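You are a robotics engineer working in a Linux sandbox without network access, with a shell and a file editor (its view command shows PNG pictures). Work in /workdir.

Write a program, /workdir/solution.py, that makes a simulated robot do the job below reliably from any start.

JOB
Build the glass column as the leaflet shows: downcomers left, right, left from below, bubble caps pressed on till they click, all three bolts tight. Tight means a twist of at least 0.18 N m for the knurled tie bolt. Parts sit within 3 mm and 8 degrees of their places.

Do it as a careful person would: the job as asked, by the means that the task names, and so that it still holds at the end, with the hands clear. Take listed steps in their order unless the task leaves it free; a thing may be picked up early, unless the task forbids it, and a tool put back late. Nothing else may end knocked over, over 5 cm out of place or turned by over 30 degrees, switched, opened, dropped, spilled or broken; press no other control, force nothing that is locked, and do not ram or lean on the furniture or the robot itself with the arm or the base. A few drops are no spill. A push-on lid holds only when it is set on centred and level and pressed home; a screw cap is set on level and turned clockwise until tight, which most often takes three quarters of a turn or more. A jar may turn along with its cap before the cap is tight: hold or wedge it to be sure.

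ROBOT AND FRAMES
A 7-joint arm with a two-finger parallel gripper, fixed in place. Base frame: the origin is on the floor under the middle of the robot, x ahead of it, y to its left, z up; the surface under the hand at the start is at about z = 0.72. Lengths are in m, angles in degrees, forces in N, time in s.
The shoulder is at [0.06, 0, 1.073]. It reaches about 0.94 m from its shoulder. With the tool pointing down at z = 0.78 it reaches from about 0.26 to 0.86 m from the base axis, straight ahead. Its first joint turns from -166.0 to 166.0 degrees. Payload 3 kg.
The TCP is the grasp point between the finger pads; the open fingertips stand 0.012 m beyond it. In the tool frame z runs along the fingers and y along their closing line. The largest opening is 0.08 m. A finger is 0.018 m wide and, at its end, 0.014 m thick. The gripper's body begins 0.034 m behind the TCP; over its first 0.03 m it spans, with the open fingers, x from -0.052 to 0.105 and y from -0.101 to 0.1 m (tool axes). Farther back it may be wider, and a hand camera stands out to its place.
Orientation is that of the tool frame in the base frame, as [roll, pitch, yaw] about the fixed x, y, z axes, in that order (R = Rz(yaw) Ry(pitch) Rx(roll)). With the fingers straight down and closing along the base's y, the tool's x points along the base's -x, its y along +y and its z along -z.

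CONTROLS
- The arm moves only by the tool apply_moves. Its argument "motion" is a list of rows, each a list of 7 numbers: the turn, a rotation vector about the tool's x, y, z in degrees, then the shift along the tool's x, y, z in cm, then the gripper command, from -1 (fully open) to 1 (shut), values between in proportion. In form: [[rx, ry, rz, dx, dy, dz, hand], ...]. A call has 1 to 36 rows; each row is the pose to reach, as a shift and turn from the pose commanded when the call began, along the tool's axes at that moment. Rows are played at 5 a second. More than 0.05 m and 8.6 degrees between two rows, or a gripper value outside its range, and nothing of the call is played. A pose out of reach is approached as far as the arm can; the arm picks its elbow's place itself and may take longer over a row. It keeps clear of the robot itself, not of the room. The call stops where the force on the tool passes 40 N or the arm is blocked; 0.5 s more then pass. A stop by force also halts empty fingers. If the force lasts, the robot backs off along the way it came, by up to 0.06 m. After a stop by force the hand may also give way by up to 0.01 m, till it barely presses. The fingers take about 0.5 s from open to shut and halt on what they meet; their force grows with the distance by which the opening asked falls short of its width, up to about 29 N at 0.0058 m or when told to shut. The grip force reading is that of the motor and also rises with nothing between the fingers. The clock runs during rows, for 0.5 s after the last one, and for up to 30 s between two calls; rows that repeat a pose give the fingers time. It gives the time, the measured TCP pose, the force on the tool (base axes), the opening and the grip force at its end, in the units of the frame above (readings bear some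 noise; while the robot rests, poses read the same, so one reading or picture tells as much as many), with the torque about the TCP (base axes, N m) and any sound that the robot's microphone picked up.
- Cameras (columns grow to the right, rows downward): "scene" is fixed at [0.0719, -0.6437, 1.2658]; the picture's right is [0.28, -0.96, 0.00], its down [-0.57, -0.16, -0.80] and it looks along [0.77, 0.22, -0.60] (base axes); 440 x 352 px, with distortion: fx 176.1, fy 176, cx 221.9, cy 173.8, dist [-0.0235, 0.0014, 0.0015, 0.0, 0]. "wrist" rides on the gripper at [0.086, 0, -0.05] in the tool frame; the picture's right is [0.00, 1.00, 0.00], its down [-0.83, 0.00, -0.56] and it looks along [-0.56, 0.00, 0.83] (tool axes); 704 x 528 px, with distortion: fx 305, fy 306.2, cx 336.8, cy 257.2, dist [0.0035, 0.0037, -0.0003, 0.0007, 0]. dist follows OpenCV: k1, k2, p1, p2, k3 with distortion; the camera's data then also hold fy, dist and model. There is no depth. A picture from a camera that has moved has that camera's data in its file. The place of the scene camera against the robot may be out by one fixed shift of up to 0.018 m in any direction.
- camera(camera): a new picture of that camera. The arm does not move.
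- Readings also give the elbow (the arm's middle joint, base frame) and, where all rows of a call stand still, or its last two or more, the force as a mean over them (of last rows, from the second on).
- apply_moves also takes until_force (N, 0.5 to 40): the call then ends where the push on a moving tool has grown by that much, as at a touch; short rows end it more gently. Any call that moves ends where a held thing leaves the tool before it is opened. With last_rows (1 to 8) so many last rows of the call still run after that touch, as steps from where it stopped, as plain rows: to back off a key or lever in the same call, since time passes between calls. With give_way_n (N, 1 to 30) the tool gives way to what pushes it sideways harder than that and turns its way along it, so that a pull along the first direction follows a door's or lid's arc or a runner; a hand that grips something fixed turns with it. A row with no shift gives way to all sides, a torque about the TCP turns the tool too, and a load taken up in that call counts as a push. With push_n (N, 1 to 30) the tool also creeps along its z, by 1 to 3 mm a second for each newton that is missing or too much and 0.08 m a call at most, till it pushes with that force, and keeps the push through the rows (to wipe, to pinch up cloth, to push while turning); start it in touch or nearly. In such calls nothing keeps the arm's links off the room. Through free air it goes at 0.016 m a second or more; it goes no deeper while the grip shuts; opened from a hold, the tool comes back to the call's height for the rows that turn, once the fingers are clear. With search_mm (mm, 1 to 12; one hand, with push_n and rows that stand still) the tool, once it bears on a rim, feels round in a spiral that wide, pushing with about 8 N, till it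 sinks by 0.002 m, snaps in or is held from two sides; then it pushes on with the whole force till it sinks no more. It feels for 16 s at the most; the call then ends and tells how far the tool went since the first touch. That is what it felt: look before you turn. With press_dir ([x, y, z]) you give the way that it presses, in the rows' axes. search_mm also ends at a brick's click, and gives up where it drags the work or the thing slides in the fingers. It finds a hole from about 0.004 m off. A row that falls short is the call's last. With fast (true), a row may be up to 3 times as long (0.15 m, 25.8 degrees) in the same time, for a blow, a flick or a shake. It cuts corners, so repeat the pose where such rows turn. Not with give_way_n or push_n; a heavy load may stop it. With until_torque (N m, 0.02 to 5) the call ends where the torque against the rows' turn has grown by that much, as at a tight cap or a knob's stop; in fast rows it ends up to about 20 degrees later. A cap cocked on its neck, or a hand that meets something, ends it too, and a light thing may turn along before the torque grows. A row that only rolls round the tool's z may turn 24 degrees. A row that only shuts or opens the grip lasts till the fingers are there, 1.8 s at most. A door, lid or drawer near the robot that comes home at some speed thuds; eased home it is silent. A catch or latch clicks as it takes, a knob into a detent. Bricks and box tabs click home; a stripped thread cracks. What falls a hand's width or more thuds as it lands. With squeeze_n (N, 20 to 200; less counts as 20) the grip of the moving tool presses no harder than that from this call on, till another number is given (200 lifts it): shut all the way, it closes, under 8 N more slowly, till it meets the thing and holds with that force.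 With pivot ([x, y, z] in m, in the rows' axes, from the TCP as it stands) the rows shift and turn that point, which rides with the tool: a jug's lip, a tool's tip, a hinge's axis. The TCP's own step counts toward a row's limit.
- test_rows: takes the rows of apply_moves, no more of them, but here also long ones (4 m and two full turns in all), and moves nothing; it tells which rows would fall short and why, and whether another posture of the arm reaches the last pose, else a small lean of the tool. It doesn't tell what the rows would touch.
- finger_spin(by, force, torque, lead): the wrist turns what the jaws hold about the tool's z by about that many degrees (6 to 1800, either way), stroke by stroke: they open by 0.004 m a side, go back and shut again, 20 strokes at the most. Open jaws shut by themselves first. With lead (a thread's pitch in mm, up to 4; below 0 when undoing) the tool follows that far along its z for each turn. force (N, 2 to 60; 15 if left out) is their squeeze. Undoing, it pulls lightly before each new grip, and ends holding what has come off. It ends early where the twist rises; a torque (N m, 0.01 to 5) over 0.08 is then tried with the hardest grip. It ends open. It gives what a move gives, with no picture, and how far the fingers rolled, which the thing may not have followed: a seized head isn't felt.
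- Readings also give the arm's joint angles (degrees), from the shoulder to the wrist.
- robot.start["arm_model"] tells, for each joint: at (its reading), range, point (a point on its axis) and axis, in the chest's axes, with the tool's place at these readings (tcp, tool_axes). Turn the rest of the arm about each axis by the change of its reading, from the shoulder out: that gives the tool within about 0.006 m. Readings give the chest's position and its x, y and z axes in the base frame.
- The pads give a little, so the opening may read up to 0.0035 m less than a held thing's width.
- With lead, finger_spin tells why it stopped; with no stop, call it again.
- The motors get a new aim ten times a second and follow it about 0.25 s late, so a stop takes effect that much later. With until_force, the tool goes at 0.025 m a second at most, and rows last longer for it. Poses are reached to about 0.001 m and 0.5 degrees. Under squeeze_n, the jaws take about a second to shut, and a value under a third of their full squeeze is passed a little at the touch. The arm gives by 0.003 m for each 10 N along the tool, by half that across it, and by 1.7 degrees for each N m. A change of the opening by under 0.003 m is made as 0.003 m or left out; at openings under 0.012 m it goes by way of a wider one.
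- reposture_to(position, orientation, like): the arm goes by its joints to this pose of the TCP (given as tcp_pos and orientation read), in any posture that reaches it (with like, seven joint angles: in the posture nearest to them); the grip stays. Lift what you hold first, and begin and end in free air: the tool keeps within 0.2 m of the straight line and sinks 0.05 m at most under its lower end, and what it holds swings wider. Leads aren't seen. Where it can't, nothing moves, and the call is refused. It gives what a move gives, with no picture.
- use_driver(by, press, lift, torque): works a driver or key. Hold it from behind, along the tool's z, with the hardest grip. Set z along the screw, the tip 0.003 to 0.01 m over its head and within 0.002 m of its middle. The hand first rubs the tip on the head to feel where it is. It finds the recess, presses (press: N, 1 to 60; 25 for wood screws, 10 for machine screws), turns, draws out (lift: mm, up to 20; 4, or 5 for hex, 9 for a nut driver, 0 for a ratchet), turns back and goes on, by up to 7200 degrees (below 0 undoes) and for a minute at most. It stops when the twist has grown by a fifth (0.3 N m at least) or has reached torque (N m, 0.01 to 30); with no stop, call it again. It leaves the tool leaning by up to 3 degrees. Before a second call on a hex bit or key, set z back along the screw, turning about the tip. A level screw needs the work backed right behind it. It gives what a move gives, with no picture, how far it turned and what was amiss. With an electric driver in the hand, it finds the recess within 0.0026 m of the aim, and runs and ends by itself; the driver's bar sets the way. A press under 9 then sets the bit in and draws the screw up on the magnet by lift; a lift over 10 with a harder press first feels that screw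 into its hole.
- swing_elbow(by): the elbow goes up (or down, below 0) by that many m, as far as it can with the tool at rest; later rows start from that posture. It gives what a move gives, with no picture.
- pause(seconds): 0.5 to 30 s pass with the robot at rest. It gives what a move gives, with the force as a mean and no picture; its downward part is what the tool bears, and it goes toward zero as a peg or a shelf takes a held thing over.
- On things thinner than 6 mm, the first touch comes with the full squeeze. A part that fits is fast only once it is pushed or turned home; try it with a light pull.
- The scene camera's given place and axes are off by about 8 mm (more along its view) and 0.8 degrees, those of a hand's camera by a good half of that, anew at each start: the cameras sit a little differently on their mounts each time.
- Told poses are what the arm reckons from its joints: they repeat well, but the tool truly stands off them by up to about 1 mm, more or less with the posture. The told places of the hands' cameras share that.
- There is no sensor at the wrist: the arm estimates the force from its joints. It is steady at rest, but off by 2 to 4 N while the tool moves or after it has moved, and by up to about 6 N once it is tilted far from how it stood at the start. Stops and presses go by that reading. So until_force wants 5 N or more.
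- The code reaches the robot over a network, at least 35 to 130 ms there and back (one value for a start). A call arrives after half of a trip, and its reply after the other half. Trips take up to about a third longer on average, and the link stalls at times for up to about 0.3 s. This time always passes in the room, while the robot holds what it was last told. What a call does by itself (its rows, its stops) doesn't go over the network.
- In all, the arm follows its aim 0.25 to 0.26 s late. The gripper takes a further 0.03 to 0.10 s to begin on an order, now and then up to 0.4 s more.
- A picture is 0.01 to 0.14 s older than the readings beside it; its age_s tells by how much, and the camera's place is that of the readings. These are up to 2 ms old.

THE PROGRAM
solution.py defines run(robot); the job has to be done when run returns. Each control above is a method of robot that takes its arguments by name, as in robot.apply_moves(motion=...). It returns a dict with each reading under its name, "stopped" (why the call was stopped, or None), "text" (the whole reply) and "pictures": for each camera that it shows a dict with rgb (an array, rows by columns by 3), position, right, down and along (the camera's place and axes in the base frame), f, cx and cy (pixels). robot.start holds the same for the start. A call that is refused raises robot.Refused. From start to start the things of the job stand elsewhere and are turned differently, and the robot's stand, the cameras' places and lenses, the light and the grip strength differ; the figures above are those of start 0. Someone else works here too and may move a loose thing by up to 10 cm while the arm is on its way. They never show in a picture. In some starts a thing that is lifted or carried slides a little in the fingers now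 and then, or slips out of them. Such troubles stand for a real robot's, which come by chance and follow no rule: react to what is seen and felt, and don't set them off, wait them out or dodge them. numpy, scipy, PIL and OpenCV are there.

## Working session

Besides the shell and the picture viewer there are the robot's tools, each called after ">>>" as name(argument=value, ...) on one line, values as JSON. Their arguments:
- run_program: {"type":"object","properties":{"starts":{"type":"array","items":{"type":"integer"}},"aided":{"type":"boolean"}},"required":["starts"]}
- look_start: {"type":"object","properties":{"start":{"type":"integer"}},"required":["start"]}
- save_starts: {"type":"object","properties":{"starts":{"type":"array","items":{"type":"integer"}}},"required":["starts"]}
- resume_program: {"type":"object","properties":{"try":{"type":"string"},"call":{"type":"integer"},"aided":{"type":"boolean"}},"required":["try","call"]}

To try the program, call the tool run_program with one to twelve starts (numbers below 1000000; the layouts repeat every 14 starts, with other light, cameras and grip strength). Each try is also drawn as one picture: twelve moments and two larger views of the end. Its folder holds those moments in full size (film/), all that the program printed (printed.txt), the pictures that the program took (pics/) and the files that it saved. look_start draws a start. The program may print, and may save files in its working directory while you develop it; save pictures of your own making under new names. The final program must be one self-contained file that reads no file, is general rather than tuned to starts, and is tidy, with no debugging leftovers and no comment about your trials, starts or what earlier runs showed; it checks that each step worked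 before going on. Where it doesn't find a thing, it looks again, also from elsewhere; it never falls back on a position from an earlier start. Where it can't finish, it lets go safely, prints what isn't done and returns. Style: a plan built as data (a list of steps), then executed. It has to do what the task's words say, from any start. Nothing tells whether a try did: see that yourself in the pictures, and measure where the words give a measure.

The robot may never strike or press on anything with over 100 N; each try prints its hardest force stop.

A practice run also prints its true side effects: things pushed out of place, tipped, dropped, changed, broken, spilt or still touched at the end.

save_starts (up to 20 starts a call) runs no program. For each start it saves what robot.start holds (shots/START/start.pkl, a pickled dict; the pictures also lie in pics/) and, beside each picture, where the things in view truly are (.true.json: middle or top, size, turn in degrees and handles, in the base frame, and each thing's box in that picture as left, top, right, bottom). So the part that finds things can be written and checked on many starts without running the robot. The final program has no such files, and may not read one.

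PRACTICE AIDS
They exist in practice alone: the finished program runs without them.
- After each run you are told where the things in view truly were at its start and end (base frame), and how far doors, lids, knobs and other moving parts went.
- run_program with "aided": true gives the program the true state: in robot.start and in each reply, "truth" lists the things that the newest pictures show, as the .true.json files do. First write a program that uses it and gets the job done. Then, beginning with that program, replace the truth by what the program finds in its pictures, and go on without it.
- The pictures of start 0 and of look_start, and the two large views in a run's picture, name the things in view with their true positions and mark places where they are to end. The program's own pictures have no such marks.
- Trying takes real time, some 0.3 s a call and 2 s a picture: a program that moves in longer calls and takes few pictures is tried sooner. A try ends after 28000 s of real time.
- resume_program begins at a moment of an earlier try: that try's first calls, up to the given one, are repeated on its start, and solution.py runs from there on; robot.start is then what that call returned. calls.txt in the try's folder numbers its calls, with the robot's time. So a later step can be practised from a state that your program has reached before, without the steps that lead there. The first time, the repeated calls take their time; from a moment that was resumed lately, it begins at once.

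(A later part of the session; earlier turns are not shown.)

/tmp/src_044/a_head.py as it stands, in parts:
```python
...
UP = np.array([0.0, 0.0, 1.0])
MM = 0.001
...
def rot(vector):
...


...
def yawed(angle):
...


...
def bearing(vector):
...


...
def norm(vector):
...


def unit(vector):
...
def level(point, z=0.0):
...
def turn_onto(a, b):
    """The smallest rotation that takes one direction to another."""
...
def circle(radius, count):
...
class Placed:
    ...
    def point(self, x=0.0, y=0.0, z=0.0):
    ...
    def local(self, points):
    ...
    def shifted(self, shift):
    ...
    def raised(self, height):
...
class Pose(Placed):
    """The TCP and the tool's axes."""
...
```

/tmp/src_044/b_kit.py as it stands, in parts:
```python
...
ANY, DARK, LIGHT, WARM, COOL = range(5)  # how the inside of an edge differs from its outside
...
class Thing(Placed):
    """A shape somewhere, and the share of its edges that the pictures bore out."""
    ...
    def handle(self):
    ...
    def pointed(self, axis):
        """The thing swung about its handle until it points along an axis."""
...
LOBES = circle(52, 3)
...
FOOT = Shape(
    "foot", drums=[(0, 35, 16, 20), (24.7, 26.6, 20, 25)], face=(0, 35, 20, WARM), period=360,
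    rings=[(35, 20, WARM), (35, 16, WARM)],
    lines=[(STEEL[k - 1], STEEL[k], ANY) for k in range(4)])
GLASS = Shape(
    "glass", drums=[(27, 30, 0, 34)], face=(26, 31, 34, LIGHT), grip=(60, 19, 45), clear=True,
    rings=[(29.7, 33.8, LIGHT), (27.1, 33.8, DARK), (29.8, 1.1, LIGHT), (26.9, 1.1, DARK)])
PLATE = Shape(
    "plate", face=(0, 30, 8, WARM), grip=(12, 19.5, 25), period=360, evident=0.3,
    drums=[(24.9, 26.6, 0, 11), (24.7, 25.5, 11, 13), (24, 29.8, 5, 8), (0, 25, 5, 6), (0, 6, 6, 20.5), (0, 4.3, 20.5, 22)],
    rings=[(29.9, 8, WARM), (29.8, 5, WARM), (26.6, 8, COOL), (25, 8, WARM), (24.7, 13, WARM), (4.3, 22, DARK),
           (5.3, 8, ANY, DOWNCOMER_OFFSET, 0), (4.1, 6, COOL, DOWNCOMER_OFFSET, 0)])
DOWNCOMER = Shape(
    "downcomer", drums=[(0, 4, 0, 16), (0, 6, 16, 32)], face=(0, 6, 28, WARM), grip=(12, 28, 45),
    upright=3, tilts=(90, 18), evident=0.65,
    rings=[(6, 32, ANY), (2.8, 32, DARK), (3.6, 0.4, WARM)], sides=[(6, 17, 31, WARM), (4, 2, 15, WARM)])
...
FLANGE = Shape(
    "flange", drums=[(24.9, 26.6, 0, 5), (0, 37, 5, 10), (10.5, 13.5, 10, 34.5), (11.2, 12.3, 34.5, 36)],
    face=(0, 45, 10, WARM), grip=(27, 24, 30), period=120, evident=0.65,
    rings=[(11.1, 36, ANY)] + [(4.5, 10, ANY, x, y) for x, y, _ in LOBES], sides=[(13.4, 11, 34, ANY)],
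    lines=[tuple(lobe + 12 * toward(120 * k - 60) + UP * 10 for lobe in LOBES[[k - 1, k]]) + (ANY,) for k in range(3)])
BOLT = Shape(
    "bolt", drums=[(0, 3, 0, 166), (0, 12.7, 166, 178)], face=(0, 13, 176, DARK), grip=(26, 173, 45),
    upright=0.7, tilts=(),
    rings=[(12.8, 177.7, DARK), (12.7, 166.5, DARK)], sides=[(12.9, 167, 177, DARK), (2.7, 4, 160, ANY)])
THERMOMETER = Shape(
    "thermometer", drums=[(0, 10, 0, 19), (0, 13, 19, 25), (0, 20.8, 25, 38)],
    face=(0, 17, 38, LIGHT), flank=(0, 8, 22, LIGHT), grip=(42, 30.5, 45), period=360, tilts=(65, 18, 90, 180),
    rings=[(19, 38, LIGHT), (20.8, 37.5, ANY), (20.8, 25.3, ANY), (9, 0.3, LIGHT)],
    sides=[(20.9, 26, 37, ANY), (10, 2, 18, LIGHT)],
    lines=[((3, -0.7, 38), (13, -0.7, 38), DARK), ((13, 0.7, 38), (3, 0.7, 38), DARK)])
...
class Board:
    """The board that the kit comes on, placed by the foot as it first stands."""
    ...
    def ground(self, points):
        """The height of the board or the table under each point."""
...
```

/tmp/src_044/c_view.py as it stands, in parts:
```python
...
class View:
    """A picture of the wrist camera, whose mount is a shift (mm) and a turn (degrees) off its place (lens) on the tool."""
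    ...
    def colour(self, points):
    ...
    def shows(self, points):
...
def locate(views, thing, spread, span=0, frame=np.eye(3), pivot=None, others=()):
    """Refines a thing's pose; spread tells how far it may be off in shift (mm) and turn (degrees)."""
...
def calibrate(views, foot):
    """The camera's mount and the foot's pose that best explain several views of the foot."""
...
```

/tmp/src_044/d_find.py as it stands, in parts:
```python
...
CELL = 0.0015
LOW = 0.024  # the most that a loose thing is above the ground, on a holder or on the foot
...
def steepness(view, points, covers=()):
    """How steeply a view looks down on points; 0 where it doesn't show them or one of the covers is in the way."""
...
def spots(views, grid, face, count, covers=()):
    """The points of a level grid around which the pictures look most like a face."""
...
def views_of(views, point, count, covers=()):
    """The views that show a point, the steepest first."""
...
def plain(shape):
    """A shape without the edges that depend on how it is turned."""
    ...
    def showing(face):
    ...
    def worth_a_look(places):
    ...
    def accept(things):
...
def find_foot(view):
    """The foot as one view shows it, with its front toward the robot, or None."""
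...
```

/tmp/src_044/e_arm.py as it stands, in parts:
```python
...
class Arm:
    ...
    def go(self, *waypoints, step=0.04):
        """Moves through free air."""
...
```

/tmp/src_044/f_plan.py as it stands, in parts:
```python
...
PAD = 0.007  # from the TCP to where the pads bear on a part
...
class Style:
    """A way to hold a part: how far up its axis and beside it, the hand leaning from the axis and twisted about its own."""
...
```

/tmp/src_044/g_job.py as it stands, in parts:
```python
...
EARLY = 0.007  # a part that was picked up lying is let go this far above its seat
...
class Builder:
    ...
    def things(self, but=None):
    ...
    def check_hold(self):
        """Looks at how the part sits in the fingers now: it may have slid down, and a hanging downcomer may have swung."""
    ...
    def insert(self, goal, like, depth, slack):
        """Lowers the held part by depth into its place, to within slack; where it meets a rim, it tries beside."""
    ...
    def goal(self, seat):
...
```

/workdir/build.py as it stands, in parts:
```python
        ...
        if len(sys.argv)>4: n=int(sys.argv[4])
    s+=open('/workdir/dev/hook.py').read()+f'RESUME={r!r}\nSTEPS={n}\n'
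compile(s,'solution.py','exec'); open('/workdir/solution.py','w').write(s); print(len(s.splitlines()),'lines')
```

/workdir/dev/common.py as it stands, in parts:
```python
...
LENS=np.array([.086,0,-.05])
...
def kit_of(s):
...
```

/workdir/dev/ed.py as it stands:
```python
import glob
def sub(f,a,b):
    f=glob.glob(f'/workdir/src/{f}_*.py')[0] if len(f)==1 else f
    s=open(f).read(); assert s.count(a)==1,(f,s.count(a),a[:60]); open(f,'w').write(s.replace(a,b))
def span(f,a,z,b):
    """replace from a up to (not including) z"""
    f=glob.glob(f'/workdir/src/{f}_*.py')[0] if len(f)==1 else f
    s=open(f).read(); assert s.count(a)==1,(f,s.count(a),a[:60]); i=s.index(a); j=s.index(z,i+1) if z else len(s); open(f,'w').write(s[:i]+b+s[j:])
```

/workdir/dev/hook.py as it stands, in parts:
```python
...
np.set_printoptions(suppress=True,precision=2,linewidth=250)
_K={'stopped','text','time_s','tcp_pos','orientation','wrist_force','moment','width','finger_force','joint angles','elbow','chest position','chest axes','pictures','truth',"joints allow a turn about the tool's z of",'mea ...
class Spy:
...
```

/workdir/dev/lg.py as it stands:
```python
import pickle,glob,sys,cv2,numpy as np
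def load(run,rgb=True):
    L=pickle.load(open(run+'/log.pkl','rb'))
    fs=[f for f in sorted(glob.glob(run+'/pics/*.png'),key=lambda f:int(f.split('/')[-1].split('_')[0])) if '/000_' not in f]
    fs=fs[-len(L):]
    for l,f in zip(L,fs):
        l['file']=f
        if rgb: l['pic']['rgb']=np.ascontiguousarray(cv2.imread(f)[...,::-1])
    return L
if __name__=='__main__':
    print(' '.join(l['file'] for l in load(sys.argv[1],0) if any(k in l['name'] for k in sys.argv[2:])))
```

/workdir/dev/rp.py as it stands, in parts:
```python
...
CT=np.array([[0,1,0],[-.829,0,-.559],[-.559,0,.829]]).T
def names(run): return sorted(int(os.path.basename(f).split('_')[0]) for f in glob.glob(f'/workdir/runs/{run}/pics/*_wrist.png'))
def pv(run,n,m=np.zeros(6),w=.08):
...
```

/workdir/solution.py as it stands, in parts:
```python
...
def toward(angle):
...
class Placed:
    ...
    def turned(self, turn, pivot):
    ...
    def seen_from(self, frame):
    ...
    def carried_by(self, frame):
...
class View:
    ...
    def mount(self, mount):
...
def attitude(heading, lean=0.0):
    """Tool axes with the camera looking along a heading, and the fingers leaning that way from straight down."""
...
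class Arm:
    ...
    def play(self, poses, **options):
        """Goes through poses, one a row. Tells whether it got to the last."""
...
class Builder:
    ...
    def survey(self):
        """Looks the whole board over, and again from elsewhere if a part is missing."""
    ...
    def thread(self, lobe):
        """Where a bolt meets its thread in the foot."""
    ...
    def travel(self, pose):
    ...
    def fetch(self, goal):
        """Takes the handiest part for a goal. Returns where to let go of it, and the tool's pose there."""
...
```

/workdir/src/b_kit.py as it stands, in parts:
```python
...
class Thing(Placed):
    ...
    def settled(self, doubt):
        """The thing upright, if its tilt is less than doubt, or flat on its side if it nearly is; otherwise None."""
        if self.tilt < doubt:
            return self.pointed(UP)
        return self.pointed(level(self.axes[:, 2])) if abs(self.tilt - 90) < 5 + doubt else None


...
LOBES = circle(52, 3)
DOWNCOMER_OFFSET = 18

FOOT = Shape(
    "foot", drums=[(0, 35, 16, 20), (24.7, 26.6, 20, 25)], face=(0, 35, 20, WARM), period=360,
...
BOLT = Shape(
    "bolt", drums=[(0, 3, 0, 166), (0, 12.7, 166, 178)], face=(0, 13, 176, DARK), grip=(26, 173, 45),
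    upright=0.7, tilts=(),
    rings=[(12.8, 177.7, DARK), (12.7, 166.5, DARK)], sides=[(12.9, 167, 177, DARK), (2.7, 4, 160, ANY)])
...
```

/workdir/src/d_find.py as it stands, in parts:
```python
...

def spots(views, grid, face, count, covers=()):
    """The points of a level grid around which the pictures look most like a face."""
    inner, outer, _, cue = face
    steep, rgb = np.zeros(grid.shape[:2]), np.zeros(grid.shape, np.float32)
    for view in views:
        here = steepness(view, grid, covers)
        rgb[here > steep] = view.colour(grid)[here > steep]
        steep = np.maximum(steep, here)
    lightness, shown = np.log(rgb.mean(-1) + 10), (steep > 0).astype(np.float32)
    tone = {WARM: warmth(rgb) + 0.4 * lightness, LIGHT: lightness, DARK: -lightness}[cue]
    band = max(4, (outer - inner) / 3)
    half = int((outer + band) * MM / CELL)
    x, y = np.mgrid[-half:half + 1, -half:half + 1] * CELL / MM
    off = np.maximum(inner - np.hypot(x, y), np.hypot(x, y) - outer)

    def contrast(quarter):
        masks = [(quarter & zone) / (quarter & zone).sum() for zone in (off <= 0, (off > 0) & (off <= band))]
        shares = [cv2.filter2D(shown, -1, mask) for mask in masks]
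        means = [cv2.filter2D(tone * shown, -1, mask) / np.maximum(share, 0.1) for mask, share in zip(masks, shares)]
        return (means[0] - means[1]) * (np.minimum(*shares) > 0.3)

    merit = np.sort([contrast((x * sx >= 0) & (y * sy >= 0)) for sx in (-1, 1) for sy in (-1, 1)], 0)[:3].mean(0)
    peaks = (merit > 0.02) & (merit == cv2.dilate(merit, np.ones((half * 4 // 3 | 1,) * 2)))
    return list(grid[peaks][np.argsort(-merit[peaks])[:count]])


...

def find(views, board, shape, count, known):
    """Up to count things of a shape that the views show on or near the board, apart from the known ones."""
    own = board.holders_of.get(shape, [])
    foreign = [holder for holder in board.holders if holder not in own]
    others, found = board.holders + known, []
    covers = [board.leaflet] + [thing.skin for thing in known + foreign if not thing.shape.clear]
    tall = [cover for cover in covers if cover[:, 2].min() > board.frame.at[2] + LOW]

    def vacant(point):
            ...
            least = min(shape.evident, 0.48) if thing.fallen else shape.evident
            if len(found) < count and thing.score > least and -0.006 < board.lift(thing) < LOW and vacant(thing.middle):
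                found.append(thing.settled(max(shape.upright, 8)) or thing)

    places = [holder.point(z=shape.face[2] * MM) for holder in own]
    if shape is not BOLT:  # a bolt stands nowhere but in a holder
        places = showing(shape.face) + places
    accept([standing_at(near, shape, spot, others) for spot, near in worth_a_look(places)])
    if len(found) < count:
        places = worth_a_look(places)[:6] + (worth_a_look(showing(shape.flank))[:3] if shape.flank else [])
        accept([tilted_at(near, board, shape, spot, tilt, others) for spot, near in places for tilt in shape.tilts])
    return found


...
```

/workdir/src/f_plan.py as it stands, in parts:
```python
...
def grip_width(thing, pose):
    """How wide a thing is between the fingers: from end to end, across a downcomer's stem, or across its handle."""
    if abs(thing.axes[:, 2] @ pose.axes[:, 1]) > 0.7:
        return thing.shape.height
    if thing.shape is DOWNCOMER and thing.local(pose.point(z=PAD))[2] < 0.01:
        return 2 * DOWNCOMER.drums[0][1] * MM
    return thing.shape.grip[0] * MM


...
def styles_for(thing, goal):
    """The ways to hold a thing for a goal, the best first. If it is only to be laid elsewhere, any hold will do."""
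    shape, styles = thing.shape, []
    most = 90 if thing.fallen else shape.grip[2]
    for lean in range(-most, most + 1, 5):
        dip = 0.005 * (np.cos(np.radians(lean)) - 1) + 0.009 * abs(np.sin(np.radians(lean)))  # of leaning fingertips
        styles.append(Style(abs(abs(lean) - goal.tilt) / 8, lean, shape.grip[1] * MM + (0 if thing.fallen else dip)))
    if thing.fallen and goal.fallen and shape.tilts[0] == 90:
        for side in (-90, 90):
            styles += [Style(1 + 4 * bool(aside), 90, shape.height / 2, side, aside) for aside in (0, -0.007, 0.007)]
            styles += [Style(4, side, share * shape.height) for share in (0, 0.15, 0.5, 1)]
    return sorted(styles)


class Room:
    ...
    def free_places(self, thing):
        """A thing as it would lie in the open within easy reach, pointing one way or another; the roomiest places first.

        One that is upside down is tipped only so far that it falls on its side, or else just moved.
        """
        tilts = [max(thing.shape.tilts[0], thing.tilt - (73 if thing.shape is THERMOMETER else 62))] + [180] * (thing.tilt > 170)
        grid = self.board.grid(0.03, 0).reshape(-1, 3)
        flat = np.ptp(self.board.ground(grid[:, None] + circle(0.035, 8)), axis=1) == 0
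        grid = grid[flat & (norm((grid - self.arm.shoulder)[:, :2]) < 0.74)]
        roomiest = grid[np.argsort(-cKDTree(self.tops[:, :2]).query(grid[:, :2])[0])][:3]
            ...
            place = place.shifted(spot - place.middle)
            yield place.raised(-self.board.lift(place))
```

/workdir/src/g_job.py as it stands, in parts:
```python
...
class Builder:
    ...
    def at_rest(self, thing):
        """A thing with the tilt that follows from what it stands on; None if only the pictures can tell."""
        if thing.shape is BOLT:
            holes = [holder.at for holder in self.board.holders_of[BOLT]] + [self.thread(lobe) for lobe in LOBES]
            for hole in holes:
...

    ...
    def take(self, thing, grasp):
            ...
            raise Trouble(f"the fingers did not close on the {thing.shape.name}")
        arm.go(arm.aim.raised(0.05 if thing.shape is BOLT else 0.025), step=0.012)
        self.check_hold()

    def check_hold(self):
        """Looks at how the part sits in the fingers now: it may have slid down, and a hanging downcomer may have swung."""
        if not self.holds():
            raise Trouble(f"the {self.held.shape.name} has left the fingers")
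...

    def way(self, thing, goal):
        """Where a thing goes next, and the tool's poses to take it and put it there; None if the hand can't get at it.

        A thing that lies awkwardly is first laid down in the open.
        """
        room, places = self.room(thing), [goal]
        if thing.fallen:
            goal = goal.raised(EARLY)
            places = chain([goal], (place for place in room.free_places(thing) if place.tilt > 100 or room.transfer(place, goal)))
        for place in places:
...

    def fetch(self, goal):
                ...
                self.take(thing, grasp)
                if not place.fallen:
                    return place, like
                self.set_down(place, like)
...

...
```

View /tmp/s.png

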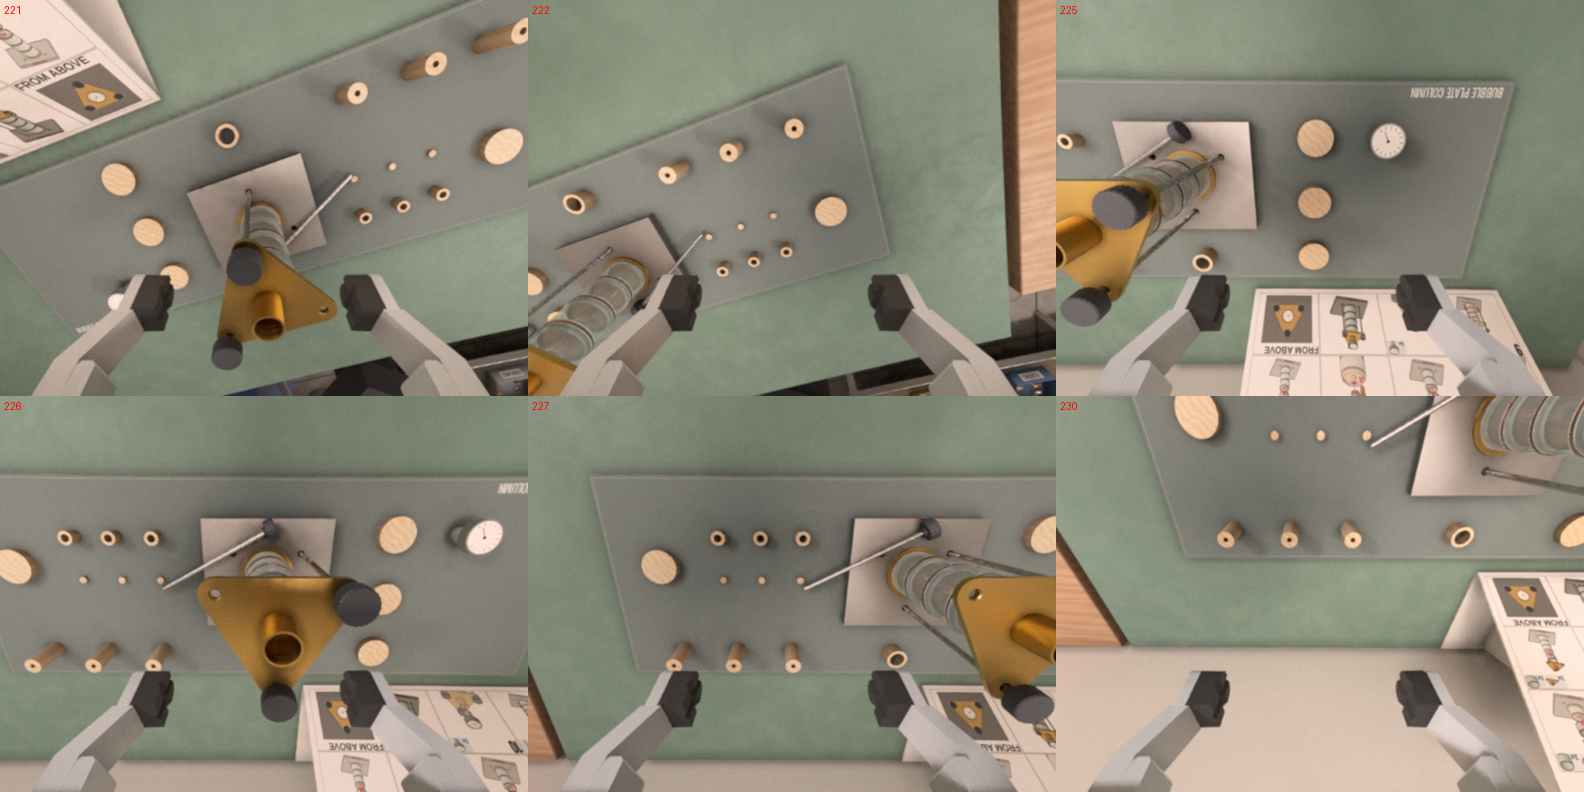

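```bash
cd /workdir/dev; cat > /tmp/e1.py <<'E'
import sys; sys.path.insert(0,'/workdir/dev')
from ed import *
sub('b','''        return self.pointed(level(self.axes[:, 2])) if abs(self.tilt - 90) < 5 + doubt else None''',
'''        return self.pointed(level(self.axes[:, 2])) if 90 in self.shape.tilts and abs(self.tilt - 90) < 5 + doubt else None''')
sub('b','''face=(0, 13, 176, DARK), grip=(26, 173, 45),
    upright=0.7, tilts=(),''','''face=(0, 13, 176, DARK), flank=(0, 8, 15, DARK),
    grip=(26, 173, 45), upright=0.7, tilts=(),''')
sub('d','''def find(views, board, shape, count, known):''','''def rod_like(view, points, axes):
    """How much points look as if they lay on a bolt's shank that runs along axes."""
    side = 0.005 * unit(np.cross(axes, view.eye - points))
    left, middle, right = (view.colour(points + sign * side) for sign in (-1, 0, 1))
    strength = np.maximum(np.minimum(norm(middle - left), norm(middle - right)) - norm(left - right) / 2, 0)
    return strength / (strength + 20) * view.shows(points)


def lying_bolt_at(views, spot, others=()):
    """The best fit of a lying bolt that has its knob where the first view sees a spot."""
    sight = views[0].eye - spot
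    knobs = spot + sight / sight[2] * np.arange(-0.016, 0.036, 0.005)[:, None]
    axes = unit(circle(1, 240) + UP * np.arange(-0.4, 0.41, 0.05)[:, None, None]).reshape(-1, 1, 3)
    shanks = knobs[:, None, None] - axes * np.linspace(0.02, 0.165, 12)[:, None]
    merit = sum(rod_like(view, shanks, axes).sum(-1) for view in views)
    fits = []
    for k in np.argsort(-merit.max(1))[:3]:
        fit = Thing(BOLT, knobs[k] - UP * BOLT.grip[1] * MM).pointed(axes[merit[k].argmax(), 0])
        for span in (8, 0):
            fit = locate(views, fit, [3, 3, 5, 3, 3, 0], span, fit.axes, fit.middle, others)
        fits.append(fit)
    return max(fits, key=lambda fit: fit.score)


def find(views, board, shape, count, known):''')
sub('d','''    if len(found) < count:
        places = worth''','''    if len(found) < count and shape is BOLT:
        accept([lying_bolt_at(near, spot, others) for spot, near in worth_a_look(showing(shape.flank))])
    elif len(found) < count:
        places = worth''')
sub('f','''across a downcomer's stem, or across its handle.''','''across a thin stem, or across its handle.''')
sub('f','''    if thing.shape is DOWNCOMER and thing.local(pose.point(z=PAD))[2] < 0.01:
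        return 2 * DOWNCOMER.drums[0][1] * MM''','''    _, radius, _, length = thing.shape.drums[0]
    if thing.shape in (DOWNCOMER, BOLT) and thing.local(pose.point(z=PAD))[2] < (length - 6) * MM:
        return 2 * radius * MM''')
sub('f','''    if thing.fallen and goal.fallen and shape.tilts[0] == 90:''','''    if thing.fallen and goal.fallen and shape is BOLT:
        styles += [Style(2 * abs(share - 0.7), side, share * shape.height) for side in (-90, 90) for share in (0.1, 0.3, 0.5, 0.7)]
    elif thing.fallen and goal.fallen and shape.tilts[0] == 90:''')
span('f','''        tilts = [max(thing.shape.tilts[0], thing.tilt''','''            yield place.raised''','''        shape = thing.shape
        tilt = BOLT_LYING if shape is BOLT else max(shape.tilts[0], thing.tilt - (73 if shape is THERMOMETER else 62))
        grid = self.board.grid(0.03, 0).reshape(-1, 3)
        grid = grid[norm((grid - self.arm.shoulder)[:, :2]) < 0.74]
        lines = grid[:, None, None] + circle(max(shape.height / 2 - 0.02, 0), 8)[:, None] * np.linspace(-1, 1, 9)[:, None]
        flat = np.ptp(self.board.ground(lines[..., None, :] + circle(0.035, 8)), axis=(2, 3)) == 0
        room = cKDTree(self.tops[:, :2]).query(lines[..., :2])[0].min(-1) * flat
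        roomiest = np.argsort(-room, axis=0, kind="stable")[:3]
        for tilt, spots_by_way, way in product([tilt] + [180] * (thing.tilt > 170), roomiest, range(8)):
            place = Thing(shape, thing.at, yawed(45 * way) @ rot([0, tilt, 0]))
            place = place.shifted(grid[spots_by_way[way]] - place.middle)
''')
sub('b','''DOWNCOMER_OFFSET = 18
''','''DOWNCOMER_OFFSET = 18
BOLT_LYING = 86.6  # the tilt of a bolt that rests on its knob and its tip
''')
sub('g','''        if thing.shape is BOLT:
            holes =''','''        if thing.shape is BOLT and not thing.fallen:
            holes =''')
sub('g','''else 0.025), step=0.012)
        self.check_hold()
''','''else 0.025), step=0.012)
        if thing.shape is BOLT and thing.fallen:  # out from under the flange
            out = min((level(point - self.built["foot"].at) for point in np.linspace(thing.at, thing.top)), key=norm)
            arm.go(arm.aim.shifted(unit(out) * max(0.095 - norm(out), 0)), step=0.012)
        self.check_hold()
''')
sub('g','''        A thing that lies awkwardly is first laid down in the open.
''','''        A thing that lies awkwardly is first laid down in the open, and a lying bolt is stood in a holder.
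''')
sub('g','''            goal = goal.raised(EARLY)
''','''            goal = self.in_free_holder(thing) if thing.shape is BOLT else goal.raised(EARLY)
''')
sub('g','''    def way(self, thing, goal):''','''    def in_free_holder(self, thing):
        """A thing as it would stand in that one of its holders which has the most room around it."""
        places = [Thing(thing.shape, holder.at) for holder in self.board.holders_of[thing.shape]]
        return max(places, key=lambda place: min(norm(level(place.at - other.at)) for other in self.things(thing)))

    def way(self, thing, goal):''')
sub('g','''                if not place.fallen:
                    return place, like''','''                if norm(level(place.at - goal.at)) < MM:
                    return place, like''')
E
python /tmp/e1.py; cat > t_bolt.py <<'E'
from common import *
import common,time
run='049_start5308'
fs=sorted(glob.glob(f'/workdir/runs/{run}/pics/*_wrist.png'),key=lambda f:int(os.path.basename(f).split('_')[0]))[1:]
CAM=np.array([[0,1,0],[-.8274,0,-.5617],[-.5617,0,.8274]]).T
def V(i,m=np.zeros(6)):
    p=json.load(open(fs[i][:-3]+'json')); p['rgb']=np.ascontiguousarray(cv2.imread(fs[i])[...,::-1])
    A=np.array([p['right'],p['down'],p['along']]).T@CAM.T
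    return View(p,LENS,m,Pose(np.array(p['position'])-A@LENS,A),.08)
zs=[json.load(open(f[:-3]+'json'))['position'][2] for f in fs[:14]]; print(zs)
k=[i for i,z in enumerate(zs) if z<.95][-1]
vs=[V(i) for i in range(k-4,k+1)]; m,foot=calibrate(vs,find_foot(vs[0])); print(m,foot.at,foot.score)
B=Board(foot); known=[replace(foot,shape=plain(FOOT))]+[Thing(GLASS,foot.point(z=.02+.037*i)) for i in range(4)]+[Thing(PLATE,foot.point(z=.049+.037*i)) for i in range(3)]+[Thing(FLANGE,foot.point(z=.16),foot.axes)]+[Thing(BOLT,foot.point(*l[:2]*MM,.0133)) for l in LOBES[:2]]
ims=[]
for a in range(125,245,24):
  for b in (0,10):
    W=[V(i,m) for i in range(a+b,a+b+10)]; t=time.time(); D=[]; f0=common.lying_bolt_at
    def f1(*a,**k): D.append(f0(*a,**k)); return D[-1]
    common.lying_bolt_at=f1; F=find(W,B,BOLT,1,known); common.lying_bolt_at=f0
    print(a+b,[((f.middle*1000).round(1),round(f.tilt,1),round(bearing(f.axes[:,2]),1),round(f.score,2)) for f in F],[round(d.score,2) for d in D],'%.1fs'%(time.time()-t),flush=True)
    if F: keep=F[0]
pickle.dump((foot.at,foot.axes,keep.at,keep.axes),open('/tmp/bolt5308.pkl','wb'))
E
python t_bolt.py
```

```text
[1.0966, 1.1001, 1.1012, 0.9822, 0.8808, 0.881, 0.8812, 0.9125, 1.0548, 1.0549, 1.054, 1.0444, 1.0444, 1.0456]
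[-2.01 -5.79 -7.69 -0.02 -0.    0.18] [ 0.53 -0.37  0.73] 0.8948717948717949
125 [] [0.31, 0.31, 0.25, 0.18, 0.33, 0.39, 0.23] 5.4s
135 [] [0.28, 0.28, 0.39, 0.15, 0.19, 0.41, 0.42] 5.3s
149 [] [0.32, 0.29, 0.26, 0.22, 0.39, 0.22, 0.26] 5.3s
159 [] [0.31, 0.34, 0.24, 0.27, 0.26, 0.37, 0.25] 4.8s
173 [] [0.36, 0.33, 0.29, 0.3, 0.21, 0.28, 0.43] 5.2s
183 [] [0.35, 0.31, 0.33, 0.22, 0.23, 0.28, 0.39] 5.6s
197 [] [0.28, 0.36, 0.31, 0.37, 0.19, 0.18, 0.17] 6.3s
207 [] [0.43, 0.3, 0.31, 0.33, 0.35, 0.32] 5.4s
221 [] [0.32, 0.33, 0.21, 0.37, 0.19, 0.3, 0.29] 5.3s
231 [] [0.34, 0.28, 0.4, 0.2, 0.49, 0.24, 0.22] 5.3s
Traceback (most recent call last):
  File "/workdir/dev/t_bolt.py", line 22, in <module>
    pickle.dump((foot.at,foot.axes,keep.at,keep.axes),open('/tmp/bolt5308.pkl','wb'))
                                   ^^^^
NameError: name 'keep' is not defined
```

```bash
cd /workdir/dev; sed -n '1,/^B=Board/p' t_bolt.py > t_b0.py; cat > t_b1.py <<'E'
from t_b0 import *
W=[V(i,m) for i in range(221,231)]
covers=[B.leaflet]+[t.skin for t in known+B.holders if not t.shape.clear]
tall=[c for c in covers if c[:,2].min()>B.frame.at[2]+LOW]
for face in [(0,8,15,DARK),(0,8,28,DARK)]:
  for cv in (covers,tall):
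    S=spots(W,B.grid(CELL,.13)+UP*face[2]*MM,face,10,cv); print([tuple((foot.local(s)[:2]*1000).round().astype(int).tolist()) for s in S])
g=B.grid(CELL,.13)+UP*.015
steep, rgb = np.zeros(g.shape[:2]), np.zeros(g.shape, np.float32)
for v in W:
    h=steepness(v,g,covers); rgb[h>steep]=v.colour(g)[h>steep]; steep=np.maximum(steep,h)
cv2.imwrite('/tmp/s.png',cv2.resize(rgb.transpose(1,0,2)[...,::-1],None,fx=1.5,fy=1.5))
E
python t_b1.py
```

```text
[1.0966, 1.1001, 1.1012, 0.9822, 0.8808, 0.881, 0.8812, 0.9125, 1.0548, 1.0549, 1.054, 1.0444, 1.0444, 1.0456]
[-2.01 -5.79 -7.69 -0.02 -0.    0.18] [ 0.53 -0.37  0.73] 0.8948717948717949
[(310, 125), (293, 135), (-47, 279), (5, -91), (-59, 90), (130, -232), (-32, 90), (-23, -45), (-64, 243), (296, 117)]
[(134, 0), (271, 393), (304, 525), (-235, 125), (257, 152), (217, 356), (-47, 279), (-8, 65), (5, -91), (257, 243)]
[(310, 119), (-49, 282), (-47, 3), (2, -90), (-61, 93), (-35, 93), (292, 51), (-40, -244), (29, 194), (-10, 93)]
[(136, -1), (266, 389), (-46, -261), (310, 375), (253, 143), (-49, 282), (292, 518), (214, 353), (-194, 138), (-13, 63)][ WARN:0@5.072] global loadsave.cpp:1063 imwrite_ Unsupported depth image for selected encoder is fallbacked to CV_8U.
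```

View /tmp/s.png

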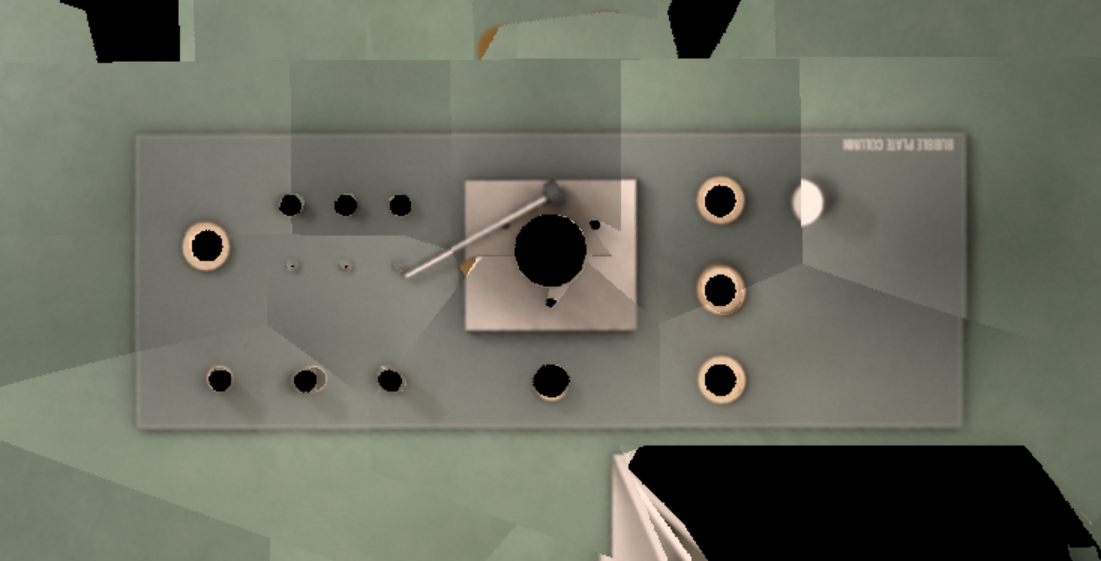

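```bash
cd /workdir/dev; cat > /tmp/e2.py <<'E'
import sys; sys.path.insert(0,'/workdir/dev')
from ed import *
sub('b','''face=(0, 13, 176, DARK), flank=(0, 8, 15, DARK),
    grip=(26, 173, 45), upright=0.7, tilts=(),''','''face=(0, 13, 176, DARK), grip=(26, 173, 45),
    upright=0.7, tilts=(),''')
span('d','''def spots(views, grid''','''    lightness, shown =''','''def from_above(views, grid, covers):
    """The colours of a level grid, each from the steepest view of it, and how steep that view is."""
    steep, rgb = np.zeros(grid.shape[:2]), np.zeros(grid.shape, np.float32)
    for view in views:
        here = steepness(view, grid, covers)
        rgb[here > steep] = view.colour(grid)[here > steep]
        steep = np.maximum(steep, here)
    return rgb, steep


def spots(views, grid, face, count, covers=()):
    """The points of a level grid around which the pictures look most like a face."""
    inner, outer, _, cue = face
    rgb, steep = from_above(views, grid, covers)
''')
span('d','''def lying_bolt_at''','''def find(views''','''def streaks(views, grid, count, covers):
    """The ends of the thin, light lines on a level grid that look most like a bolt's shank."""
    rgb, steep = from_above(views, grid, covers)
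    thin = cv2.morphologyEx(np.log(rgb.mean(-1) + 10), cv2.MORPH_TOPHAT, np.ones((7, 7), np.uint8))
    thin = np.minimum(thin, 0.15) * (cv2.erode(steep, np.ones((7, 7), np.uint8)) > 0)
    halves, merits = np.rint(circle(50, 144)[:72, :2]).astype(int), []
    for row, column in halves.tolist():
        line = cv2.line(np.zeros((101, 101), np.float32), (50 - column, 50 - row), (50 + column, 50 + row), 1)
        merits.append(cv2.filter2D(thin, -1, line / line.sum(), borderType=cv2.BORDER_CONSTANT))
    merit = np.max(merits, 0)
    peaks = merit == cv2.dilate(merit, np.ones((41, 41), np.uint8))
    reach = halves[np.argmax(merits, 0)[peaks]] @ (grid[[1, 0], [0, 1]] - grid[0, 0])
    return np.stack([grid[peaks] - reach, grid[peaks] + reach], 1)[np.argsort(-merit[peaks])[:count]]


def bolt_along(views, ends, others=()):
    """The best fit of a lying bolt whose shank the first view sees between two ends."""
    side = unit(np.cross(ends[1] - ends[0], UP))
    tries = [[end + (views[0].eye - end) * rise + side * aside
              for rise, aside in product(np.arange(-0.06, 0.12, 0.015), np.arange(-4, 5, 2) * MM)] for end in ends]
    first, last = np.transpose(list(product(*tries)), (1, 0, 2))
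    best = sum(rod_like(view, np.linspace(first, last, 16), last - first) for view in views).sum(0).argmax()
    middle, axis, fits = (first[best] + last[best]) / 2, unit(last[best] - first[best]), []
    along = np.arange(-163, 164) * MM
    profile = np.max([rod_like(view, middle + along[:, None] * axis, axis) for view in views], 0)
    middle = middle + axis * along[np.convolve(profile, np.ones(165), "same").argmax()]
    for way in (axis, -axis):
        fit = Thing(BOLT, middle - 0.083 * way, turn_onto(UP, way))
        for span in (12, 0):
            fit = locate(views, fit, [3, 3, 8, 3, 3, 0], span, fit.axes, fit.middle, others)
        fits.append(fit)
    return max(fits, key=lambda fit: fit.score)


''')
sub('d','''        accept([lying_bolt_at(near, spot, others) for spot, near in worth_a_look(showing(shape.flank))])
''','''        lines = chain(*(streaks(views, board.grid(CELL, 0.18) + UP * z, 2, covers) for z in (0.002, 0.02)))
        accept([bolt_along(near, ends, others) for ends in lines if (near := views_of(views, ends.mean(0), 4, tall))])
''')
E
python /tmp/e2.py; sed -i 's/lying_bolt_at/bolt_along/g' t_bolt.py; python t_bolt.py
```

```text
[1.0966, 1.1001, 1.1012, 0.9822, 0.8808, 0.881, 0.8812, 0.9125, 1.0548, 1.0549, 1.054, 1.0444, 1.0444, 1.0456]
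[-2.01 -5.79 -7.69 -0.02 -0.    0.18] [ 0.53 -0.37  0.73] 0.8948717948717949
125 [(array([ 471.3, -408.8,  752.4]), 83.1, 75.4, 0.58)] [0.58, 0.57, 0.5, 0.34] 3.3s
135 [(array([ 469.5, -409.1,  754.8]), 85.9, 74.3, 0.62)] [0.62, 0.61, 0.59, 0.22] 3.7s
149 [(array([ 472.7, -410.2,  753.1]), 84.6, 75.5, 0.54)] [0.54, 0.32, 0.52, 0.54] 3.7s
159 [(array([ 471.3, -413.5,  759. ]), 85.4, 76.0, 0.57)] [0.26, 0.57, 0.31, 0.4] 3.3s
173 [(array([ 471.9, -411. ,  752.8]), 84.0, 74.9, 0.57)] [0.23, 0.57, 0.22, 0.25] 3.4s
183 [(array([ 469.7, -412.4,  755. ]), 83.6, 74.6, 0.46)] [0.24, 0.43, 0.46, 0.44] 3.9s
197 [] [0.45, 0.21, 0.49, 0.39] 3.0s
207 [(array([ 471.7, -411.5,  754.2]), 84.5, 75.1, 0.56)] [0.35, 0.56, 0.41, 0.34] 3.2s
221 [(array([ 471.6, -412.2,  754.7]), 84.6, 75.3, 0.57)] [0.57, 0.56, 0.34, 0.32] 3.5s
231 [(array([ 471.5, -411.4,  755.8]), 85.9, 74.9, 0.61)] [0.61, 0.28, 0.54, 0.54] 3.3s
```

```bash
cd /workdir/dev; cat > t_b2.py <<'E'
from t_b0 import *
import time
fa,fx,ka,kx=pickle.load(open('/tmp/bolt5308.pkl','rb'))
class R: pass
r=R(); r.start=pickle.load(open('/workdir/shots/0/start.pkl','rb'))
loc=Thing(BOLT,ka,kx).seen_from(foot); kn=[k.seen_from(foot) for k in known[1:]]
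for s in (2,0,6,1):
    at,yaw=kit_of(s); f=Thing(FOOT,at,yawed(yaw)); b=Builder(r); b.board=Board(f); b.built={'foot':f,**{i:k.carried_by(f) for i,k in enumerate(kn)}}
    t=loc.carried_by(f); b.loose=[t,Thing(THERMOMETER,f.point(-.05,.255))]; goal=Thing(BOLT,b.thread(LOBES[2]))
    for _ in range(2):
        t0=time.time(); w=b.way(t,goal)
        if not w: print(s,'none'); break
        print(s,(f.local(w[0].middle)*1000).round(),round(w[0].tilt),round(bearing(w[0].axes[:,2])-yaw),hl(w[1],yaw),hl(w[2],yaw),'grip z',(t.local(w[1].point(z=PAD))*1000).round(),'%.1fs'%(time.time()-t0))
        t=b.loose[0]=w[0]
E
python t_b2.py
cat > boltq.py <<'E'

# ---- lying bolt practice
def _lay(self):
    arm,f=self.arm,self.built['foot']; rng=np.random.default_rng(int(abs(arm.mount[0])*1e4)+SPY.n)
    p=Pose(f.point(-0.2,rng.uniform(-.2,.1),.185),attitude(f.yaw)); self.travel(p)
    arm.go(p.turned(rot(toward(f.yaw+rng.choice([0,180])+rng.uniform(-35,35))*20),p.at)); arm.grip(.05); arm.play([arm.aim]*8); self.held=None; self.in_doubt=True
def _get(self):
    if self.in_doubt: self.survey()
    self.fetch(Thing(BOLT,self.thread(LOBES[0]))); print('  GOT')
_mp=make_plan
def make_plan(): return _mp()[:2]+[('get',_get,())]+[('lay',_lay,()),('get',_get,())]*2
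_att=attempt
def attempt(b,s): return _att(b,s,2)
E
cd ..; python build.py dev; cat dev/boltq.py >> solution.py
```

```text
[1.0966, 1.1001, 1.1012, 0.9822, 0.8808, 0.881, 0.8812, 0.9125, 1.0548, 1.0549, 1.054, 1.0444, 1.0444, 1.0456]
[-2.01 -5.79 -7.69 -0.02 -0.    0.18] [ 0.53 -0.37  0.73] 0.8948717948717949
2 [ 30. 300.   8.] 87 135 h120 l4 h135 l3 grip z [-1. -3. 18.] 4.5s
2 [ 130. -330.   89.] 0 45 h135 l-47 h60 l40 grip z [  0.   0. 173.] 0.7s
0 [ 30. 270.   8.] 87 135 h120 l4 h135 l3 grip z [-1. -3. 18.] 5.0s
0 [ 130. -330.   89.] 0 45 h135 l-47 h75 l40 grip z [  0.   0. 173.] 0.7s
6 [ 90. 300.   8.] 87 90 h119 l4 h90 l3 grip z [-2. -6. 18.] 3.5s
6 [ 130. -330.   89.] 0 45 h89 l-26 h30 l60 grip z [ -5.  -0. 173.] 0.5s
1 [ 30. 300.   8.] 87 135 h120 l4 h135 l3 grip z [-1. -3. 18.] 5.2s
1 [ 130. -330.   89.] 0 0 h135 l-47 h75 l40 grip z [  0.   0. 173.] 0.7s
1607 lines
```

>>> run_program(starts=[1,2,6,13], aided=true)

```text
start 1: the program ran to its end; ended at 258 s after 143 calls; force stops 0; side effects: flute bolt is still touched; picture: runs/050_start1/film.png
truly, at the start (base frame, m): sight glass middle [0.769, 0.495, 0.749], turned 77.0 degrees; bubble plate middle [0.77, 0.28, 0.75], turned 90.0 degrees; brass downcomer middle [0.595, -0.04, 0.75], turned -90.0 degrees; sight glass middle [0.765, 0.38, 0.749], turned -90.0 degrees; bubble plate middle [0.68, 0.28, 0.75], turned -90.0 degrees; brass downcomer middle [0.595, -0.095, 0.75], turned -90.0 degrees; sight glass middle [0.654, 0.527, 0.749], turned 134.0 degrees; bubble plate middle [0.59, 0.28, 0.75], turned 90.0 degrees; brass downcomer middle [0.595, -0.15, 0.75], turned -90.0 degrees; sight glass middle [0.64, 0.424, 0.749], turned -154.0 degrees; three-lobed head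 flange middle [0.648, -0.235, 0.757], turned -90.0 degrees; dial thermometer middle [0.812, 0.043, 0.751], turned -88.0 degrees; bubble cap middle [0.749, -0.011, 0.741], turned -17.0 degrees; bubble cap middle [0.64, -0.094, 0.741], turned -168.0 degrees; bubble cap middle [0.738, -0.177, 0.741], turned -37.0 degrees; knurled tie bolt middle [0.77, -0.05, 0.821], turned -90.0 degrees
truly, at the end (base frame, m): sight glass middle [0.769, 0.495, 0.749], turned 77.0 degrees; bubble plate middle [0.77, 0.28, 0.75], turned 90.0 degrees; brass downcomer middle [0.595, -0.04, 0.75], turned -90.0 degrees; sight glass middle [0.765, 0.38, 0.749], turned -90.0 degrees; bubble plate middle [0.68, 0.28, 0.75], turned -90.0 degrees; brass downcomer middle [0.595, -0.095, 0.75], turned -90.0 degrees; sight glass middle [0.654, 0.527, 0.749], turned 134.0 degrees; bubble plate middle [0.59, 0.28, 0.75], turned 90.0 degrees; brass downcomer middle [0.595, -0.15, 0.75], turned -90.0 degrees; sight glass middle [0.64, 0.424, 0.749], turned -154.0 degrees; three-lobed head flange middle [0.648, -0.235, 0.757], turned -90.0 degrees; dial thermometer middle [0.812, 0.043, 0.751], turned -88.0 degrees; bubble cap middle [0.749, -0.011, 0.741], turned -17.0 degrees; bubble cap middle [0.64, -0.094, 0.741], turned -168.0 degrees; bubble cap middle [0.738, -0.177, 0.741], turned -37.0 degrees; knurled tie bolt middle [0.46, 0.111, 0.728], turned -40.0 degrees
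 GOT | GOT | GOT |the column is built

start 2: the program ran to its end; ended at 395 s after 214 calls; force stops 0; side effects: none; picture: runs/050_start2/film.png
truly, at the start (base frame, m): sight glass middle [0.904, -0.207, 0.749], turned -37.0 degrees; bubble plate middle [0.742, -0.346, 0.75], turned 45.0 degrees; brass downcomer middle [0.392, -0.449, 0.75], turned -135.0 degrees; sight glass middle [0.825, -0.284, 0.749], turned -114.0 degrees; bubble plate middle [0.679, -0.283, 0.75], turned -135.0 degrees; brass downcomer middle [0.354, -0.488, 0.75], turned -135.0 degrees; sight glass middle [0.785, -0.092, 0.749], turned -75.0 degrees; bubble plate middle [0.615, -0.219, 0.75], turned 45.0 degrees; brass downcomer middle [0.315, -0.527, 0.75], turned -135.0 degrees; sight glass middle [0.739, -0.202, 0.749], turned -135.0 degrees; three-lobed head flange middle [0.292, -0.624, 0.757], turned -135.0 degrees; dial thermometer middle [0.676, -0.158, 0.751], turned -51.0 degrees; bubble cap middle [0.435, -0.491, 0.741], turned -135.0 degrees; bubble cap middle [0.396, -0.53, 0.741], turned -135.0 degrees; bubble cap middle [0.357, -0.569, 0.741], turned -135.0 degrees; knurled tie bolt middle [0.509, -0.58, 0.821], turned -135.0 degrees
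truly, at the end (base frame, m): sight glass middle [0.904, -0.207, 0.749], turned -37.0 degrees; bubble plate middle [0.742, -0.346, 0.75], turned 45.0 degrees; brass downcomer middle [0.392, -0.449, 0.75], turned -135.0 degrees; sight glass middle [0.825, -0.284, 0.749], turned -114.0 degrees; bubble plate middle [0.679, -0.283, 0.75], turned -135.0 degrees; brass downcomer middle [0.354, -0.488, 0.75], turned -135.0 degrees; sight glass middle [0.785, -0.092, 0.749], turned -75.0 degrees; bubble plate middle [0.615, -0.219, 0.75], turned 45.0 degrees; brass downcomer middle [0.315, -0.527, 0.75], turned -135.0 degrees; sight glass middle [0.739, -0.202, 0.749], turned -135.0 degrees; three-lobed head flange middle [0.292, -0.624, 0.757], turned -135.0 degrees; dial thermometer middle [0.676, -0.158, 0.751], turned -51.0 degrees; bubble cap middle [0.435, -0.491, 0.741], turned -135.0 degrees; bubble cap middle [0.396, -0.53, 0.741], turned -135.0 degrees; bubble cap middle [0.357, -0.569, 0.741], turned -135.0 degrees; knurled tie bolt middle [0.498, -0.545, 0.74], turned -77.0 degrees
 GOT | stopped in row 4: the held thing left the tool | GOT | the bolt is no longer where it was | stopped in row 4: the held thing left the tool |not done: get

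start 6: the program ran to its end; ended at 408 s after 227 calls; force stops 0; side effects: none; picture: runs/050_start6/film.png
truly, at the start (base frame, m): sight glass middle [0.806, -0.276, 0.749], turned -135.0 degrees; bubble plate middle [0.672, -0.417, 0.75], turned 45.0 degrees; brass downcomer middle [0.322, -0.52, 0.75], turned -135.0 degrees; sight glass middle [0.748, -0.359, 0.749], turned -137.0 degrees; bubble plate middle [0.608, -0.354, 0.75], turned -135.0 degrees; brass downcomer middle [0.283, -0.559, 0.75], turned -135.0 degrees; sight glass middle [0.733, -0.172, 0.749], turned 176.0 degrees; bubble plate middle [0.544, -0.29, 0.75], turned 45.0 degrees; brass downcomer middle [0.244, -0.598, 0.75], turned -135.0 degrees; sight glass middle [0.642, -0.256, 0.749], turned 108.0 degrees; three-lobed head flange middle [0.221, -0.695, 0.757], turned -135.0 degrees; dial thermometer middle [0.504, -0.609, 0.751], turned 27.0 degrees; bubble cap middle [0.424, -0.585, 0.741], turned 85.0 degrees; bubble cap middle [0.325, -0.601, 0.741], turned -135.0 degrees; bubble cap middle [0.282, -0.622, 0.741], turned -78.0 degrees; knurled tie bolt middle [0.438, -0.651, 0.821], turned -135.0 degrees
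truly, at the end (base frame, m): sight glass middle [0.806, -0.276, 0.749], turned -135.0 degrees; bubble plate middle [0.672, -0.417, 0.75], turned 45.0 degrees; brass downcomer middle [0.322, -0.52, 0.75], turned -135.0 degrees; sight glass middle [0.748, -0.359, 0.749], turned -137.0 degrees; bubble plate middle [0.608, -0.354, 0.75], turned -135.0 degrees; brass downcomer middle [0.283, -0.559, 0.75], turned -135.0 degrees; bubble plate middle [0.544, -0.29, 0.75], turned 45.0 degrees; brass downcomer middle [0.244, -0.598, 0.75], turned -135.0 degrees; three-lobed head flange middle [0.221, -0.695, 0.757], turned -135.0 degrees; dial thermometer middle [0.504, -0.609, 0.751], turned 27.0 degrees; bubble cap middle [0.424, -0.585, 0.741], turned 85.0 degrees; bubble cap middle [0.325, -0.601, 0.741], turned -135.0 degrees; bubble cap middle [0.282, -0.622, 0.741], turned -78.0 degrees; knurled tie bolt middle [0.286, -0.352, 0.728], turned 131.0 degrees; knurled tie bolt middle [0.213, -0.322, 0.728], turned -72.0 degrees; knurled tie bolt middle [0.318, -0.771, 0.821], turned -135.0 degrees
 GOT | GOT | the bolt is no longer where it was | the bolt does not go into its place |not done: get

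start 13: the program ran to its end; ended at 277 s after 165 calls; force stops 0; side effects: none; picture: runs/050_start13/film.png
truly, at the start (base frame, m): sight glass middle [0.912, -0.17, 0.749], turned -135.0 degrees; bubble plate middle [0.778, -0.311, 0.75], turned 45.0 degrees; brass downcomer middle [0.428, -0.414, 0.75], turned -135.0 degrees; sight glass middle [0.845, -0.237, 0.749], turned -135.0 degrees; bubble plate middle [0.714, -0.247, 0.75], turned -135.0 degrees; brass downcomer middle [0.389, -0.453, 0.75], turned -135.0 degrees; sight glass middle [0.821, -0.052, 0.749], turned -100.0 degrees; bubble plate middle [0.651, -0.184, 0.75], turned 45.0 degrees; brass downcomer middle [0.35, -0.491, 0.75], turned -135.0 degrees; sight glass middle [0.758, -0.144, 0.749], turned 100.0 degrees; three-lobed head flange middle [0.327, -0.589, 0.757], turned -135.0 degrees; dial thermometer middle [0.6, -0.511, 0.751], turned 44.0 degrees; bubble cap middle [0.471, -0.44, 0.741], turned 33.0 degrees; bubble cap middle [0.431, -0.495, 0.741], turned -135.0 degrees; bubble cap middle [0.392, -0.534, 0.741], turned -135.0 degrees; knurled tie bolt middle [0.545, -0.544, 0.821], turned -135.0 degrees
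truly, at the end (base frame, m): sight glass middle [0.912, -0.17, 0.749], turned -135.0 degrees; bubble plate middle [0.778, -0.311, 0.75], turned 45.0 degrees; brass downcomer middle [0.428, -0.414, 0.75], turned -135.0 degrees; sight glass middle [0.845, -0.237, 0.749], turned -135.0 degrees; bubble plate middle [0.714, -0.247, 0.75], turned -135.0 degrees; brass downcomer middle [0.389, -0.453, 0.75], turned -135.0 degrees; sight glass middle [0.821, -0.052, 0.749], turned -100.0 degrees; bubble plate middle [0.651, -0.184, 0.75], turned 45.0 degrees; brass downcomer middle [0.35, -0.491, 0.75], turned -135.0 degrees; sight glass middle [0.758, -0.144, 0.749], turned 100.0 degrees; three-lobed head flange middle [0.327, -0.589, 0.757], turned -135.0 degrees; dial thermometer middle [0.6, -0.511, 0.751], turned 44.0 degrees; bubble cap middle [0.471, -0.44, 0.741], turned 33.0 degrees; bubble cap middle [0.431, -0.495, 0.741], turned -135.0 degrees; bubble cap middle [0.392, -0.534, 0.741], turned -135.0 degrees; knurled tie bolt middle [0.519, -0.532, 0.74], turned 65.0 degrees
 GOT | the bolt does not go into its place | the bolt is no longer where it was |not done: get, lay, get
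```

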